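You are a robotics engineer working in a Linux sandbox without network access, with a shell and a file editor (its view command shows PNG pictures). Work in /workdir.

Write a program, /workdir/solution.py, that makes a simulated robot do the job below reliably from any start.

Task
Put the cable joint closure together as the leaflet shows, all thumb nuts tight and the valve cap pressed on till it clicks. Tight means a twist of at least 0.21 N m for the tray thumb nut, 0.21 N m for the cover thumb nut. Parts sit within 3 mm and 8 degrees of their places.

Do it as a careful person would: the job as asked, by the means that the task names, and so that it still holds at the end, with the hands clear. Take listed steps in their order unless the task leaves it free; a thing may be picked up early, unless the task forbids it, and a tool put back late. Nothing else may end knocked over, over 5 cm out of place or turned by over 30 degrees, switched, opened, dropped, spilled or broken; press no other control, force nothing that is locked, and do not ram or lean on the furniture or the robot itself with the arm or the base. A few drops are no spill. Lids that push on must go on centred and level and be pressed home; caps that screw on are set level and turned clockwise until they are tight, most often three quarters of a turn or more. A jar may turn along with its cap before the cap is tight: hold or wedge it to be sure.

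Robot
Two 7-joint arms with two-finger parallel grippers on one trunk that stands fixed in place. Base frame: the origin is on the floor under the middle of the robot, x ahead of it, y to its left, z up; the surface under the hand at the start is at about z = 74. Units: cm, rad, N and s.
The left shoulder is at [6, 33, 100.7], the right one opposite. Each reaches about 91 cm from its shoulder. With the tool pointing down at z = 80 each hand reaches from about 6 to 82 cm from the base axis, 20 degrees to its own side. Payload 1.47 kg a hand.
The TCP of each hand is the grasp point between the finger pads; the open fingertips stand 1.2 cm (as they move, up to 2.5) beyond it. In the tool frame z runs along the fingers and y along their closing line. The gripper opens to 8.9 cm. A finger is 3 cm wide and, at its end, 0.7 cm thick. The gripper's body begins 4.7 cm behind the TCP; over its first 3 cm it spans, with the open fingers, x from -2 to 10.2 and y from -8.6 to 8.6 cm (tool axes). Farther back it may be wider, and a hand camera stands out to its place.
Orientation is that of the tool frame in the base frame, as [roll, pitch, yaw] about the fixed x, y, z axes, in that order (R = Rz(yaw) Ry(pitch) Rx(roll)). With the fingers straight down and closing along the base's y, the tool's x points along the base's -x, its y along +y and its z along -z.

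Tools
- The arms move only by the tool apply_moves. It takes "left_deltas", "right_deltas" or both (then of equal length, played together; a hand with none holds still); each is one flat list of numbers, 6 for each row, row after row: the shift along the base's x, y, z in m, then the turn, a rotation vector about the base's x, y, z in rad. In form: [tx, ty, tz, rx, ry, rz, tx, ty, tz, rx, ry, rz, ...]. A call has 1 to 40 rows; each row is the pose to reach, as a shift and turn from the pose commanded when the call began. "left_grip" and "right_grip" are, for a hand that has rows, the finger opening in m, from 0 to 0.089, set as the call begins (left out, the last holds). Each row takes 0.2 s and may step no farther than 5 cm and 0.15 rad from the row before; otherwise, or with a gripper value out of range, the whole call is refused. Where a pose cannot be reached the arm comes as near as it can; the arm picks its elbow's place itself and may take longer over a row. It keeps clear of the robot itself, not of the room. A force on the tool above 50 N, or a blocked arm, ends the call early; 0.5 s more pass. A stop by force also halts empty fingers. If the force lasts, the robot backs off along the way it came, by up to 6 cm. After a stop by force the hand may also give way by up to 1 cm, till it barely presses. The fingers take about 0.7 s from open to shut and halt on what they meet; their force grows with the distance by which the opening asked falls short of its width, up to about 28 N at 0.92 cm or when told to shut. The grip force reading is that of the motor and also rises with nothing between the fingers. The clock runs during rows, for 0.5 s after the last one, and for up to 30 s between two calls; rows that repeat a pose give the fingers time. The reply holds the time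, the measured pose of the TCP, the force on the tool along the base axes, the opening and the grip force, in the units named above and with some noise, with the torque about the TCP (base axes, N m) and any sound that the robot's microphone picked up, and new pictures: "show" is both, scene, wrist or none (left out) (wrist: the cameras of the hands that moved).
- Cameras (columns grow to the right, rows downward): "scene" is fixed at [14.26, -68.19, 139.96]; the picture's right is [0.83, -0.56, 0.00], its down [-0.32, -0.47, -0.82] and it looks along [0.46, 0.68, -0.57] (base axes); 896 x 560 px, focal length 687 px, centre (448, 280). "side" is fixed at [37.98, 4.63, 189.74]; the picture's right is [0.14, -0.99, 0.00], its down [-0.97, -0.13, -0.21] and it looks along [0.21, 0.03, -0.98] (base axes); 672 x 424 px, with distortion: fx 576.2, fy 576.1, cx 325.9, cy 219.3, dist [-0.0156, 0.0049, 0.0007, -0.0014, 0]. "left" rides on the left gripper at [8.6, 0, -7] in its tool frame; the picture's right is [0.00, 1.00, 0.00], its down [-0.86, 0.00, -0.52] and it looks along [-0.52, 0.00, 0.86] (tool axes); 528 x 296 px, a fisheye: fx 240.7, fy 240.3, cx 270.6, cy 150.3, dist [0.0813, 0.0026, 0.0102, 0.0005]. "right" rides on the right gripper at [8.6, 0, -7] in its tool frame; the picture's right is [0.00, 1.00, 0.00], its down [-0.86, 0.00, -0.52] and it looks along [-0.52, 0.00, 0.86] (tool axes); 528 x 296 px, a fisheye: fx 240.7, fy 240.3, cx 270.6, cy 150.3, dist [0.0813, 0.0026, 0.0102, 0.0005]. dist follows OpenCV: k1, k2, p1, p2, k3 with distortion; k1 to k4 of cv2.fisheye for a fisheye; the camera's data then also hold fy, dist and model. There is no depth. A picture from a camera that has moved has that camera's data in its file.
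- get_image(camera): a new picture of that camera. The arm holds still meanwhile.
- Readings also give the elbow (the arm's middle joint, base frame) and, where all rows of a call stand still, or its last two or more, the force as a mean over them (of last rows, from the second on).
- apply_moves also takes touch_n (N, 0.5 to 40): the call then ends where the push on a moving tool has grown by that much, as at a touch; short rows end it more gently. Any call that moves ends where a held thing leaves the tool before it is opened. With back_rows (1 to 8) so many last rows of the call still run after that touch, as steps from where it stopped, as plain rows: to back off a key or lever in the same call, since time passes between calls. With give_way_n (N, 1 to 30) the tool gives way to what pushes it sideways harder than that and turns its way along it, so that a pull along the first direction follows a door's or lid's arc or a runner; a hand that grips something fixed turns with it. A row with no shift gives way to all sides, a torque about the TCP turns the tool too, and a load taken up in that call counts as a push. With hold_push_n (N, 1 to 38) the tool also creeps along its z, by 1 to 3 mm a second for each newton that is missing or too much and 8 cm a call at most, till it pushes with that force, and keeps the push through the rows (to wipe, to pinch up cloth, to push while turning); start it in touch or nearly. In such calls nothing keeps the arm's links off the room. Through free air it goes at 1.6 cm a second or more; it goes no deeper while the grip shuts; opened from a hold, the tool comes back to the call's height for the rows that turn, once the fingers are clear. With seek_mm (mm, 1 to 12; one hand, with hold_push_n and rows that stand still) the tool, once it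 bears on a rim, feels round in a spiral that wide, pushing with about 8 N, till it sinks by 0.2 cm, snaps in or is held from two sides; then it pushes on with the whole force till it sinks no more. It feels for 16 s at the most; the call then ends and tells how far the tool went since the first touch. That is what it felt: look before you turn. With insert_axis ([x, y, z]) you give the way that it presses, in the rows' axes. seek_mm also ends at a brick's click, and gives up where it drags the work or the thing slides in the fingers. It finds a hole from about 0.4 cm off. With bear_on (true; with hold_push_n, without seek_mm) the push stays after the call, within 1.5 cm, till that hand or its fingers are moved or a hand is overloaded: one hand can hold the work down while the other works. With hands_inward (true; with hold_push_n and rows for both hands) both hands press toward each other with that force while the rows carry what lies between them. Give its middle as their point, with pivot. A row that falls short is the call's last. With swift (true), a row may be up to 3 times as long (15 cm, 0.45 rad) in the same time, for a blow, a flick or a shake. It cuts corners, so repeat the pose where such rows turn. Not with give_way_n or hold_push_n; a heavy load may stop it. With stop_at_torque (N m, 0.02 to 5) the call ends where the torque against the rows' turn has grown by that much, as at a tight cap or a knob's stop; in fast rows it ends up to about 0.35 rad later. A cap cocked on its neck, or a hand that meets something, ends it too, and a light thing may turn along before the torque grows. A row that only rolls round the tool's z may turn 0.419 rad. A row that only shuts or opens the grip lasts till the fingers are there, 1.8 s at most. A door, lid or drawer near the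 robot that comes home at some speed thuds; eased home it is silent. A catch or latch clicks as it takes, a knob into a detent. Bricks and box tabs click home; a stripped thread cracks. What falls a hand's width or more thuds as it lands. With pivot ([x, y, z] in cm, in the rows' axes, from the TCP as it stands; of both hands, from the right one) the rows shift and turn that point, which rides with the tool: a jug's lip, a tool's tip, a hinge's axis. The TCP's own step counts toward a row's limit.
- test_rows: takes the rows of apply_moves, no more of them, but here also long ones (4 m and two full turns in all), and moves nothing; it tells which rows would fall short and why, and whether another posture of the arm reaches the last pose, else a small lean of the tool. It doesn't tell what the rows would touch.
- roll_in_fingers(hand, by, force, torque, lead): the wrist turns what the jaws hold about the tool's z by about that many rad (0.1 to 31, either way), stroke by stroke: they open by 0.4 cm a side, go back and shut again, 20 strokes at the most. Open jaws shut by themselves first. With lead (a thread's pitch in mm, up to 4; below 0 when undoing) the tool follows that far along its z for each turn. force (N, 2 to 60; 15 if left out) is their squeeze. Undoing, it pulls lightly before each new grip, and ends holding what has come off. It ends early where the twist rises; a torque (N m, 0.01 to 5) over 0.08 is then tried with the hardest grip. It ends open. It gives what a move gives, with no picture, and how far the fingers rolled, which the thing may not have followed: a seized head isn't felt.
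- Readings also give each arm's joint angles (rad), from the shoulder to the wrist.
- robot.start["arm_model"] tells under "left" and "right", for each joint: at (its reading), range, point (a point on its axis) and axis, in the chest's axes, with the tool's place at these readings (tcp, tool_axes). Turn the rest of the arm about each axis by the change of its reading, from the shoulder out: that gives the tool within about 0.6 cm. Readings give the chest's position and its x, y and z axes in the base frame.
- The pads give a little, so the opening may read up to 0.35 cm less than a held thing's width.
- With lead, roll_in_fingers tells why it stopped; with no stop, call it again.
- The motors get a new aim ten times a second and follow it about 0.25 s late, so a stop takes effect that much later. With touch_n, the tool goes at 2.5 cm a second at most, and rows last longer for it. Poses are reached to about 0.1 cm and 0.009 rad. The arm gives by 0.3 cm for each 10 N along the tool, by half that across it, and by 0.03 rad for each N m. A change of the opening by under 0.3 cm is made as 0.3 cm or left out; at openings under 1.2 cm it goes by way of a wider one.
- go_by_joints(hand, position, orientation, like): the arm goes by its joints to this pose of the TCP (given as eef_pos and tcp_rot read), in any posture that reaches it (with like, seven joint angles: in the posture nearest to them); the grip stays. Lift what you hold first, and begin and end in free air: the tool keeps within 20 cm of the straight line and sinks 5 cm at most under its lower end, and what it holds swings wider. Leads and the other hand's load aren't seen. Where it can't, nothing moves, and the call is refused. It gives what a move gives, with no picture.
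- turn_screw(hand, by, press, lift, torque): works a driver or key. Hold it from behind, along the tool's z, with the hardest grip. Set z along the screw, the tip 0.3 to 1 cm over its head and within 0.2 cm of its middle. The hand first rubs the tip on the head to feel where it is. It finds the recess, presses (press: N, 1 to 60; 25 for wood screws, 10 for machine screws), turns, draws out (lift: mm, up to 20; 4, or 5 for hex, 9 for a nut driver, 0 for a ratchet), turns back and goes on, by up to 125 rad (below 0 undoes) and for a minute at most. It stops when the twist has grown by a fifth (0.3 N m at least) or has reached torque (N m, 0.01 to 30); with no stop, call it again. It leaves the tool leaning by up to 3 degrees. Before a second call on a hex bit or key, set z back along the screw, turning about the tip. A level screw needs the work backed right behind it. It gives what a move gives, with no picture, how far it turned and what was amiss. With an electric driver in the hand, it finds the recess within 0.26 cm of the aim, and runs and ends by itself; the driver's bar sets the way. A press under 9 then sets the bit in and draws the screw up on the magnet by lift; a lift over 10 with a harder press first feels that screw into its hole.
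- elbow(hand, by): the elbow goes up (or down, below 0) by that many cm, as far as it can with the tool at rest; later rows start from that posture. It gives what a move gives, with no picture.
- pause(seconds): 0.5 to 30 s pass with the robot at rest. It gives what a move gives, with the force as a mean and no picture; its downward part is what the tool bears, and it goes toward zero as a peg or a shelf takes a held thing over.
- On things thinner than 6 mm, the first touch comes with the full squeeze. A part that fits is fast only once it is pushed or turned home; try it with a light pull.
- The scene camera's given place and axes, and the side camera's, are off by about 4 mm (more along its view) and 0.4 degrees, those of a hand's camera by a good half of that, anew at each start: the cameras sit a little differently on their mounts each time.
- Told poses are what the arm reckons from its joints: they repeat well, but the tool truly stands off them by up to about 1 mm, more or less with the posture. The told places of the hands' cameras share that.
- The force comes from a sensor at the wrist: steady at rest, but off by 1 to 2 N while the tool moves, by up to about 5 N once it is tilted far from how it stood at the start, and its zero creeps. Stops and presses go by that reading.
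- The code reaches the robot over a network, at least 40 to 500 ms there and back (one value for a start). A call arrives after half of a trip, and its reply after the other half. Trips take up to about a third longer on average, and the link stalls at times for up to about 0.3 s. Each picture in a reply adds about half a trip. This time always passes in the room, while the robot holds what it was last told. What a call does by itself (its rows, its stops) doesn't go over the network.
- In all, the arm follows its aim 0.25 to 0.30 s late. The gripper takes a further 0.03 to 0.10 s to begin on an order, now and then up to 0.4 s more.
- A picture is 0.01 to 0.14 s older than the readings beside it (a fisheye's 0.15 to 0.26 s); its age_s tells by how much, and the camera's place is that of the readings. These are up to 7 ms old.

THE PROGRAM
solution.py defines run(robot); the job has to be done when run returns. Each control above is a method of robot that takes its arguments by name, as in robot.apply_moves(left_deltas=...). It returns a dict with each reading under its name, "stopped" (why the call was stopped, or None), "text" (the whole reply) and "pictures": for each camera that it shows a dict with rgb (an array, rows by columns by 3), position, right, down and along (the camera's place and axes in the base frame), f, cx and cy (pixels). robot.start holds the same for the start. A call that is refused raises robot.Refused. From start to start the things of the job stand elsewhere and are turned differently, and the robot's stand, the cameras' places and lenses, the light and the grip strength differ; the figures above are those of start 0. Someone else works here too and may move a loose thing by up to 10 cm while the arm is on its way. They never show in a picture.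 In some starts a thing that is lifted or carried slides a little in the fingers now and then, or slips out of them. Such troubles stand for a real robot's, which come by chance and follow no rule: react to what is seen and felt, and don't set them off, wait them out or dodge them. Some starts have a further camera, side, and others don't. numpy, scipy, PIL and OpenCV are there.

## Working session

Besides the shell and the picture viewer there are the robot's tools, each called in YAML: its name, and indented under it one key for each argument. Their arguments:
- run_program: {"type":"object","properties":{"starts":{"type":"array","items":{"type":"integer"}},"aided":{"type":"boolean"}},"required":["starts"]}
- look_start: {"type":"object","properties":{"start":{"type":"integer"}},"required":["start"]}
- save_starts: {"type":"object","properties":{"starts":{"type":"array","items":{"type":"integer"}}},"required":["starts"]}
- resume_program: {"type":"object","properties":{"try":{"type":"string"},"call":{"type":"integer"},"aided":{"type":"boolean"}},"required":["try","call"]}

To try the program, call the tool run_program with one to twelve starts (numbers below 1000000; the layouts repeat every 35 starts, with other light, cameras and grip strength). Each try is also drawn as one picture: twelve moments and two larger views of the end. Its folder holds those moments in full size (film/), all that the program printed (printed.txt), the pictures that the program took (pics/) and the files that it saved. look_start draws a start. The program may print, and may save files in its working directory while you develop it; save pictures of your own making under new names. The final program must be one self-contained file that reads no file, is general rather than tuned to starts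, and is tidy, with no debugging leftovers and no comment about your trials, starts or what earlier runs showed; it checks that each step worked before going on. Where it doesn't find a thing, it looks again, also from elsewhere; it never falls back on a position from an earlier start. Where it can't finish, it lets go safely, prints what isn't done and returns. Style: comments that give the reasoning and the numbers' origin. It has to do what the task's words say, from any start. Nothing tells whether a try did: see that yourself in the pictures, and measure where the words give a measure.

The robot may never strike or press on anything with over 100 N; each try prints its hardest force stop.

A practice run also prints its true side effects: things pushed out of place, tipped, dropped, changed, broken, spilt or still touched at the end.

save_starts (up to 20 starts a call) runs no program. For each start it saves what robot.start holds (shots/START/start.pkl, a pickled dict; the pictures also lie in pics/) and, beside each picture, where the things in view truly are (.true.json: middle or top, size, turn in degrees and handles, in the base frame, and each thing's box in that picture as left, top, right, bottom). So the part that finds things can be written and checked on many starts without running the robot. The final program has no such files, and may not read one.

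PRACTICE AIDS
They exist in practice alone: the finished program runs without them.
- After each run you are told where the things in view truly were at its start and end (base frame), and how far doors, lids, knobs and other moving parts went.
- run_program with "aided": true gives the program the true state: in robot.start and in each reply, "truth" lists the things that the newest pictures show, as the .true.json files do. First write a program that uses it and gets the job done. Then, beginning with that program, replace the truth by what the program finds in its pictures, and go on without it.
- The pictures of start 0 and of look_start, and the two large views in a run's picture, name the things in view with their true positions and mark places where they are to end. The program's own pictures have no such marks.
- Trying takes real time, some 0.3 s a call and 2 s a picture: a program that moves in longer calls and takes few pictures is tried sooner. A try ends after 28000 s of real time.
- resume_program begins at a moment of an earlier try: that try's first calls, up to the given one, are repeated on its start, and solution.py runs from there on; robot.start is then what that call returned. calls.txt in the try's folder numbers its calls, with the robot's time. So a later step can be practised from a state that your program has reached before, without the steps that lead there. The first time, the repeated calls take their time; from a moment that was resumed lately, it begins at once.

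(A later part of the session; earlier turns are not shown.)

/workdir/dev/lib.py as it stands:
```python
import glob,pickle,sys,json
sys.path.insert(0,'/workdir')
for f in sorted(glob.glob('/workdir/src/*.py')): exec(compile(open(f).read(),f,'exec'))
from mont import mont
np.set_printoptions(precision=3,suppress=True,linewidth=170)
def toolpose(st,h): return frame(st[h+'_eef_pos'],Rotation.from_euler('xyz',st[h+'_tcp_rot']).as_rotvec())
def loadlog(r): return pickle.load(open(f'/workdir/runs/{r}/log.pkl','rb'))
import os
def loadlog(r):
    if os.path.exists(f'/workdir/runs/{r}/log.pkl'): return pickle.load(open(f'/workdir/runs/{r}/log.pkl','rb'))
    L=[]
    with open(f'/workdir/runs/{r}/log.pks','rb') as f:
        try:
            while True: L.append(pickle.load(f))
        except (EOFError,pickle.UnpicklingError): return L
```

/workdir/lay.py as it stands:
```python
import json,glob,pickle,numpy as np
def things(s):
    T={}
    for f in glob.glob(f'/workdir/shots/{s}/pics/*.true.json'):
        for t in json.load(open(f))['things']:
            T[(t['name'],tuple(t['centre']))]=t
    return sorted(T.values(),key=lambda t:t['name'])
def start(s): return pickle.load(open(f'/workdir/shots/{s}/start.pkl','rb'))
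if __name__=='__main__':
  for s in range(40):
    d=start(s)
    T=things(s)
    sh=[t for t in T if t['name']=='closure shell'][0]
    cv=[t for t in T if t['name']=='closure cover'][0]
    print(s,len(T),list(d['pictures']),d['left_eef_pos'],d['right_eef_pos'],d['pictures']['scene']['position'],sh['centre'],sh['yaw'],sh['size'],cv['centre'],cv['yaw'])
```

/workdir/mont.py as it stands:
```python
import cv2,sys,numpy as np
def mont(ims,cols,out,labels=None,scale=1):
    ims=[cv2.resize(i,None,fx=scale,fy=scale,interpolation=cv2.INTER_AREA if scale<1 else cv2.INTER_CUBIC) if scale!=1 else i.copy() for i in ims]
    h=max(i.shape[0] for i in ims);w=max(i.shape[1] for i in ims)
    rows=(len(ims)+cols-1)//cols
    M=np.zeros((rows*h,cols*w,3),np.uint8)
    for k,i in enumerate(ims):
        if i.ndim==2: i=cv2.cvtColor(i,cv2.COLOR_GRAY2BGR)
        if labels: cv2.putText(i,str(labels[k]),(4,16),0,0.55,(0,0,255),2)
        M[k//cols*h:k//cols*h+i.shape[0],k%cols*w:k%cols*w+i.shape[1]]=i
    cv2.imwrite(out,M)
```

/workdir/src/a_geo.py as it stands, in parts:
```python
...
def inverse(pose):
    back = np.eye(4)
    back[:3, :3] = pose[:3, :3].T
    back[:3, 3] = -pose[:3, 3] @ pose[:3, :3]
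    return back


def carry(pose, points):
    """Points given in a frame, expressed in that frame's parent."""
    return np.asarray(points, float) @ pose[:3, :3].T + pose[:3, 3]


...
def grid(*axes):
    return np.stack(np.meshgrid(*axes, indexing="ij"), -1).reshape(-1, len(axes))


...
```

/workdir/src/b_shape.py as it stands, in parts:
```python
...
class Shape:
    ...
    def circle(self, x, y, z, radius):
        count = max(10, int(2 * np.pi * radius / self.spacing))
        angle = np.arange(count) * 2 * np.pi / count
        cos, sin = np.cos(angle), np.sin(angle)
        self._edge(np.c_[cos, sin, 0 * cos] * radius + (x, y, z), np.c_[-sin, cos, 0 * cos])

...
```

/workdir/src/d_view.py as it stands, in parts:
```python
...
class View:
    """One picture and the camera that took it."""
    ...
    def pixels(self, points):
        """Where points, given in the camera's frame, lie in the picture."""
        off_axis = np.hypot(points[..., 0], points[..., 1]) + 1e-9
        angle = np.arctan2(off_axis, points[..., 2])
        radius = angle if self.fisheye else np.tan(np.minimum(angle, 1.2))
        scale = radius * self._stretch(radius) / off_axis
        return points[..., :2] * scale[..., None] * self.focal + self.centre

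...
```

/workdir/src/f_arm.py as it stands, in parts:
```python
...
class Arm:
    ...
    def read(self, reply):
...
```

View /workdir/v/a.png

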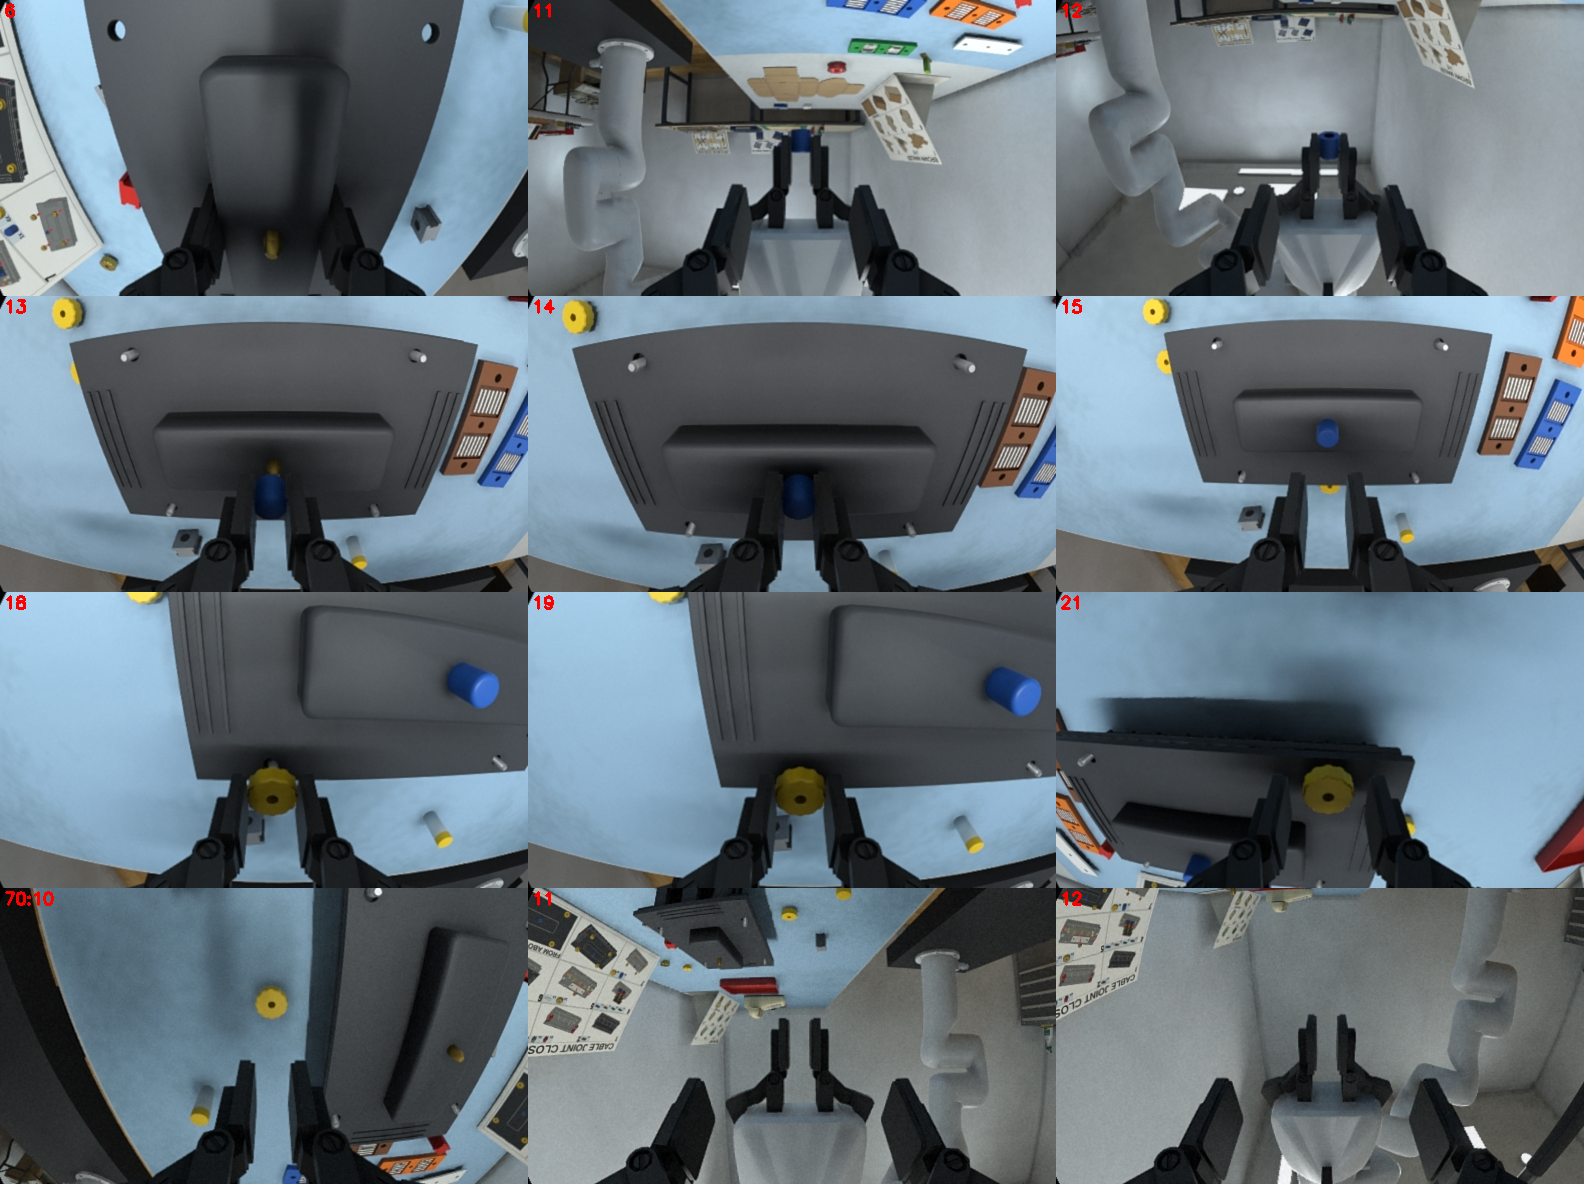

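```bash
cd /workdir && sed -e 's/ q=\[.*//' -e "s/[a-z]* joints allow a turn about the tool's z of: \[[^]]*\]//g" runs/007_start0/trace.txt | grep -v '!! None | *\(/ *\)*$' | cut -c1-220 | sed -n 12,34p; cat > /tmp/a.py <<'E'
exec(open('/workdir/dev/lib.py').read())
from lay import *
print({(tuple(start(s)['chest position']), [t for t in things(s) if t['name']=='closure shell'][0]['centre'][2]) for s in range(40)})
print(start(0)['text'][:1500])
L=loadlog('007_start0'); M=loadlog('007_start35')
print([(i,e['cam']) for i,e in enumerate(L)])
def c(e,x,y,r=50): return cv2.resize(e['pic']['rgb'][y-r:y+r,x-r:x+r,::-1],(400,400),interpolation=cv2.INTER_CUBIC)
ims=[c(L[4],270,130),c(L[5],270,200),c(L[6],270,150,35),c(L[7],270,150,35),c(M[4],270,130),c(M[5],270,180,70)]
A=loadlog('005_start0'); print(len(A))
ims+=[c(L[12],270,200),c(L[14],270,150,45)]
mont(ims,4,'v/a.png')
E
python3 /tmp/a.py
```

```text
4 [20] t=16.4  touch_n=6 left_deltas=2x[0.0, 0.0, -5.0, 0.0, 0.0, 0.0]
      p=[39.9,24.15,78.21] r=[-3.14,0.004,1.751] F=[-0.1,0.2,0.0] T=[-0.03,-0.01,0.0] w=3.36 g=0.0
5 [22] t=17.5  left_grip=0.01 left_deltas=1x[0.0, 0.0, 0.0, 0.0, 0.0, 0.0]
      p=[39.91,24.17,78.22] r=[-3.14,0.004,1.751] F=[0.0,0.4,0.2] T=[-0.03,-0.01,0.0] w=2.03 g=27.0
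6 [26] t=18.7  show=wrist left_deltas=3x[0.0, 0.0, 11.0, -0.0, -0.0, 0.0]
      p=[39.91,24.16,89.23] r=[-3.14,0.004,1.751] F=[-0.1,0.2,-0.4] T=[-0.02,-0.01,-0.01] w=2.03 g=27.4
    pic 5 left 
7 [32] t=22.5  left_deltas=15x[5.06, -32.2, 10.0, -0.0, 0.0, -1.75]
      p=[44.97,-8.09,99.17] r=[3.141,0.004,0.0] F=[-0.6,0.2,0.1] T=[-0.04,-0.07,0.0] w=2.03 g=27.1
8 [43] t=27.4  show=wrist right_deltas=21x[-0.01, 18.43, 2.69, 0.8, 0.8, -1.42]
      p=[44.98,-16.56,100.72] r=[-3.14,1.024,-1.564] F=[-0.2,-0.4,0.5] T=[-0.03,-0.02,-0.01] w=8.89 g=0.0
    pic 6 right 
9 [48] t=29.4  show=wrist right_deltas=7x[0.0, -0.72, -4.56, 0.5, -0.0, 0.0]
      p=[44.99,-17.3,96.17] r=[-3.126,1.527,-1.553] F=[0.1,-0.4,0.6] T=[-0.07,-0.01,0.02] w=8.89 g=0.0
    pic 7 right 
10 [51] t=31.4  right_deltas=24x[0.01, -20.71, 1.87, -1.18, -1.18, 1.23]
      p=[44.97,-26.68,96.56] r=[-2.44,1.047,-0.797] F=[0.3,-0.5,0.6] T=[-0.04,0.01,0.04] w=8.89 g=0.2
      !! stopped in row 8 (left hand): the held thing left the tool; the commanded pose is now the measured one |  / heard: thud
11 [56] t=34.2  show=wrist left_deltas=11x[11.19, 33.98, -14.2, -0.0, -0.0, 0.02]
      p=[56.14,26.0,85.03] r=[3.14,0.003,0.017] F=[-0.2,0.3,0.2] T=[-0.04,-0.02,0.0] w=0.94 g=0.1
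    pic 8 left 
12 [58] t=37.0  touch_n=3 left_deltas=13x[0.0, 0.0, -4.9, 0.0, 0.0, 0.0]
      p=[56.18,25.92,81.74] r=[-3.142,0.003,0.017] F=[-1.2,0.6,-1.2] T=[-0.07,-0.03,0.01] w=1.01 g=1.1
{((-0.01, 0.02, 100.7), 77.7), ((-0.01, -0.0, 100.7), 77.7), ((-0.01, 0.01, 100.71), 77.7), ((0.01, -0.01, 100.69), 77.7), ((0.0, -0.01, 100.71), 77.7), ((-0.01, 0.0, 100.69), 77.7), ((-0.02, -0.01, 100.7), 77.7), ((-0.01, 0.01, 100.7), 77.7), ((0.02, 0.02, 100.69), 77.7), ((0.0, -0.01, 100.7), 77.7), ((-0.0, -0.02, 100.69), 77.7), ((-0.01, 0.01, 100.68), 77.7), ((0.01, -0.0, 100.69), 77.7), ((0.0, -0.0, 100.71), 77.7), ((0.01, 0.0, 100.71), 77.7), ((-0.01, -0.02, 100.7), 77.7), ((-0.02, -0.02, 100.72), 77.7), ((-0.02, 0.0, 100.7), 77.7), ((0.0, -0.02, 100.72), 77.7), ((-0.0, -0.0, 100.7), 77.7), ((0.01, 0.01, 100.69), 77.7), ((-0.0, -0.0, 100.69), 77.7), ((0.0, -0.0, 100.72), 77.7), ((0.01, 0.02, 100.71), 77.7), ((0.01, 0.01, 100.7), 77.7), ((0.01, 0.0, 100.7), 77.7), ((0.0, 0.01, 100.7), 77.7)}
time_s: 0.0
left_eef_pos: [44.52, 32.76, 103.12]
left_tcp_rot: [-3.142, -0.002, 3.142]
left_contact_force: [0.0, 0.0, 0.0]
left_wrist_torque: [0.0, 0.0, 0.0]
left_width: 8.89
left_finger_force: 0.0
left_joint angles: [-0.942, -0.476, 0.782, 2.162, 0.339, 1.344, 2.841]
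left_elbow: [3.11, 22.61, 128.49]
right_eef_pos: [38.0, -9.43, 110.27]
right_tcp_rot: [3.142, 0.0, -3.141]
right_contact_force: [0.0, 0.0, 0.0]
right_wrist_torque: [0.0, 0.0, 0.0]
right_width: 8.89
right_finger_force: 0.1
right_joint angles: [0.813, -0.271, -0.15, 1.929, -0.04, 1.48, -2.47]
right_elbow: [4.6, -35.59, 130.3]
chest position: [-0.0, -0.0, 100.69]
chest axes: [[1.0, 0.0, 0.0], [0.0, 1.0, 0.0], [0.0, 0.0, 1.0]]
[(0, 'scene'), (1, 'right'), (2, 'left'), (3, 'side'), (4, 'left'), (5, 'left'), (6, 'right'), (7, 'right'), (8, 'left'), (9, 'left'), (10, 'left'), (11, 'left'), (12, 'left'), (13, 'right'), (14, 'right'), (15, 'left'), (16, 'left'), (17, 'left')]
22
```

View /workdir/v/a.png

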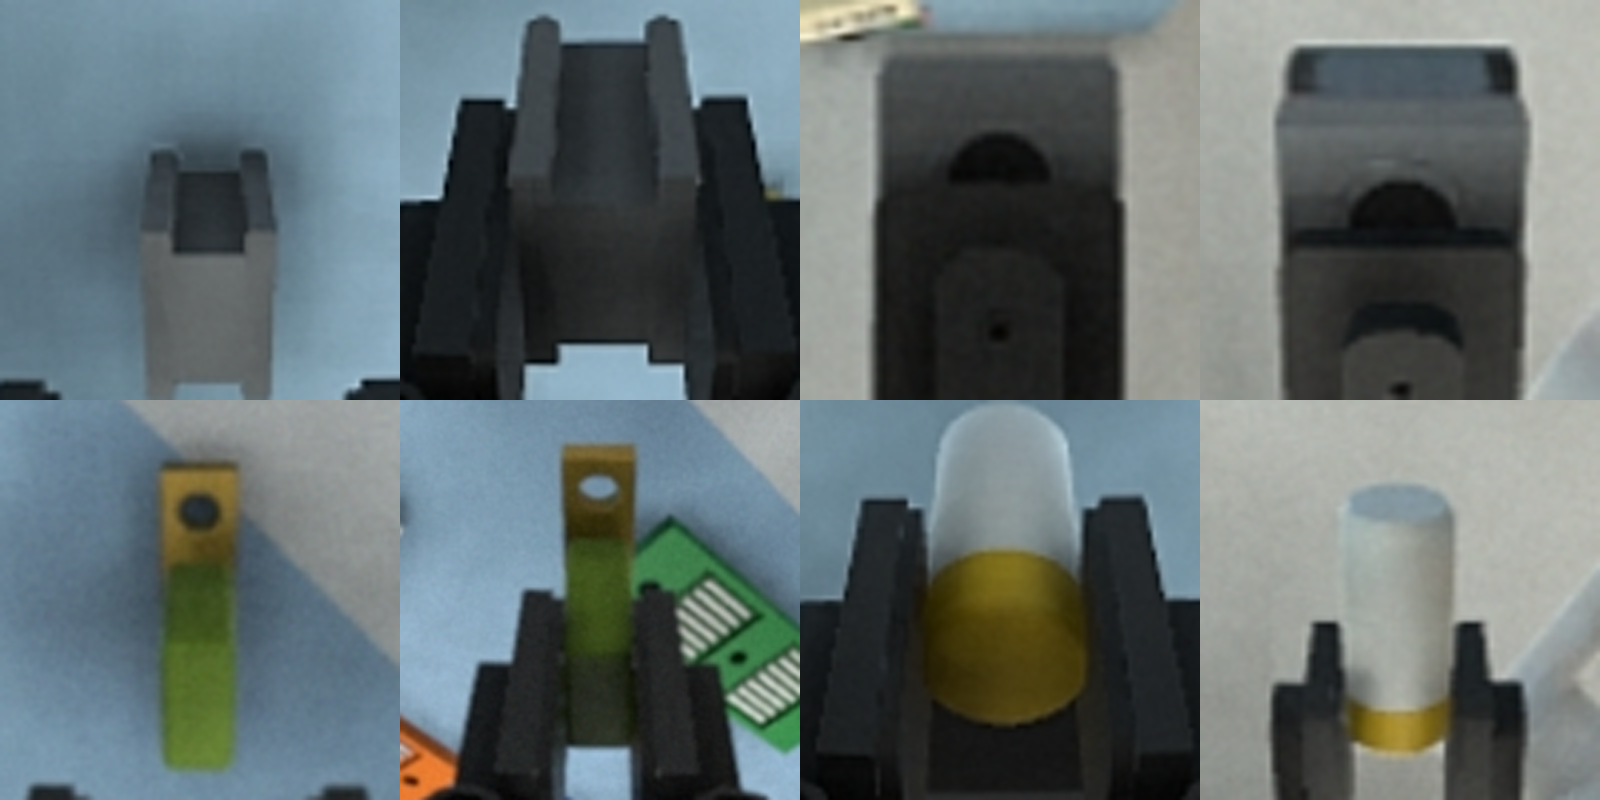

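```bash
cd /workdir && cat > /tmp/a.py <<'E'
exec(open('/workdir/dev/lib.py').read())
from lay import *
ims=[]
for s in range(35):
    v=View(start(s)['pictures']['scene'])
    g=grid(np.arange(104,26,-.5),np.arange(70,-86,-.5),[74.5])
    px=v.pixels(carry(inverse(v.pose),g)).reshape(156,312,2)
    im=cv2.remap(v.rgb,px.astype(np.float32),None,cv2.INTER_LINEAR)[...,::-1].astype(np.uint8).copy()
    for t in things(s):
        c=t['centre']; col=(0,0,255) if t['name']=='cable seal' else (255,0,255) if t['name']=='tray lid' else None
        if col: cv2.circle(im,(int((70-c[1])*2),int((104-c[0])*2)),7,col,1)
    ims.append(im)
mont(ims,5,'v/a.png',list(range(35)))
E
python3 /tmp/a.py
```

```text
(no output)
```

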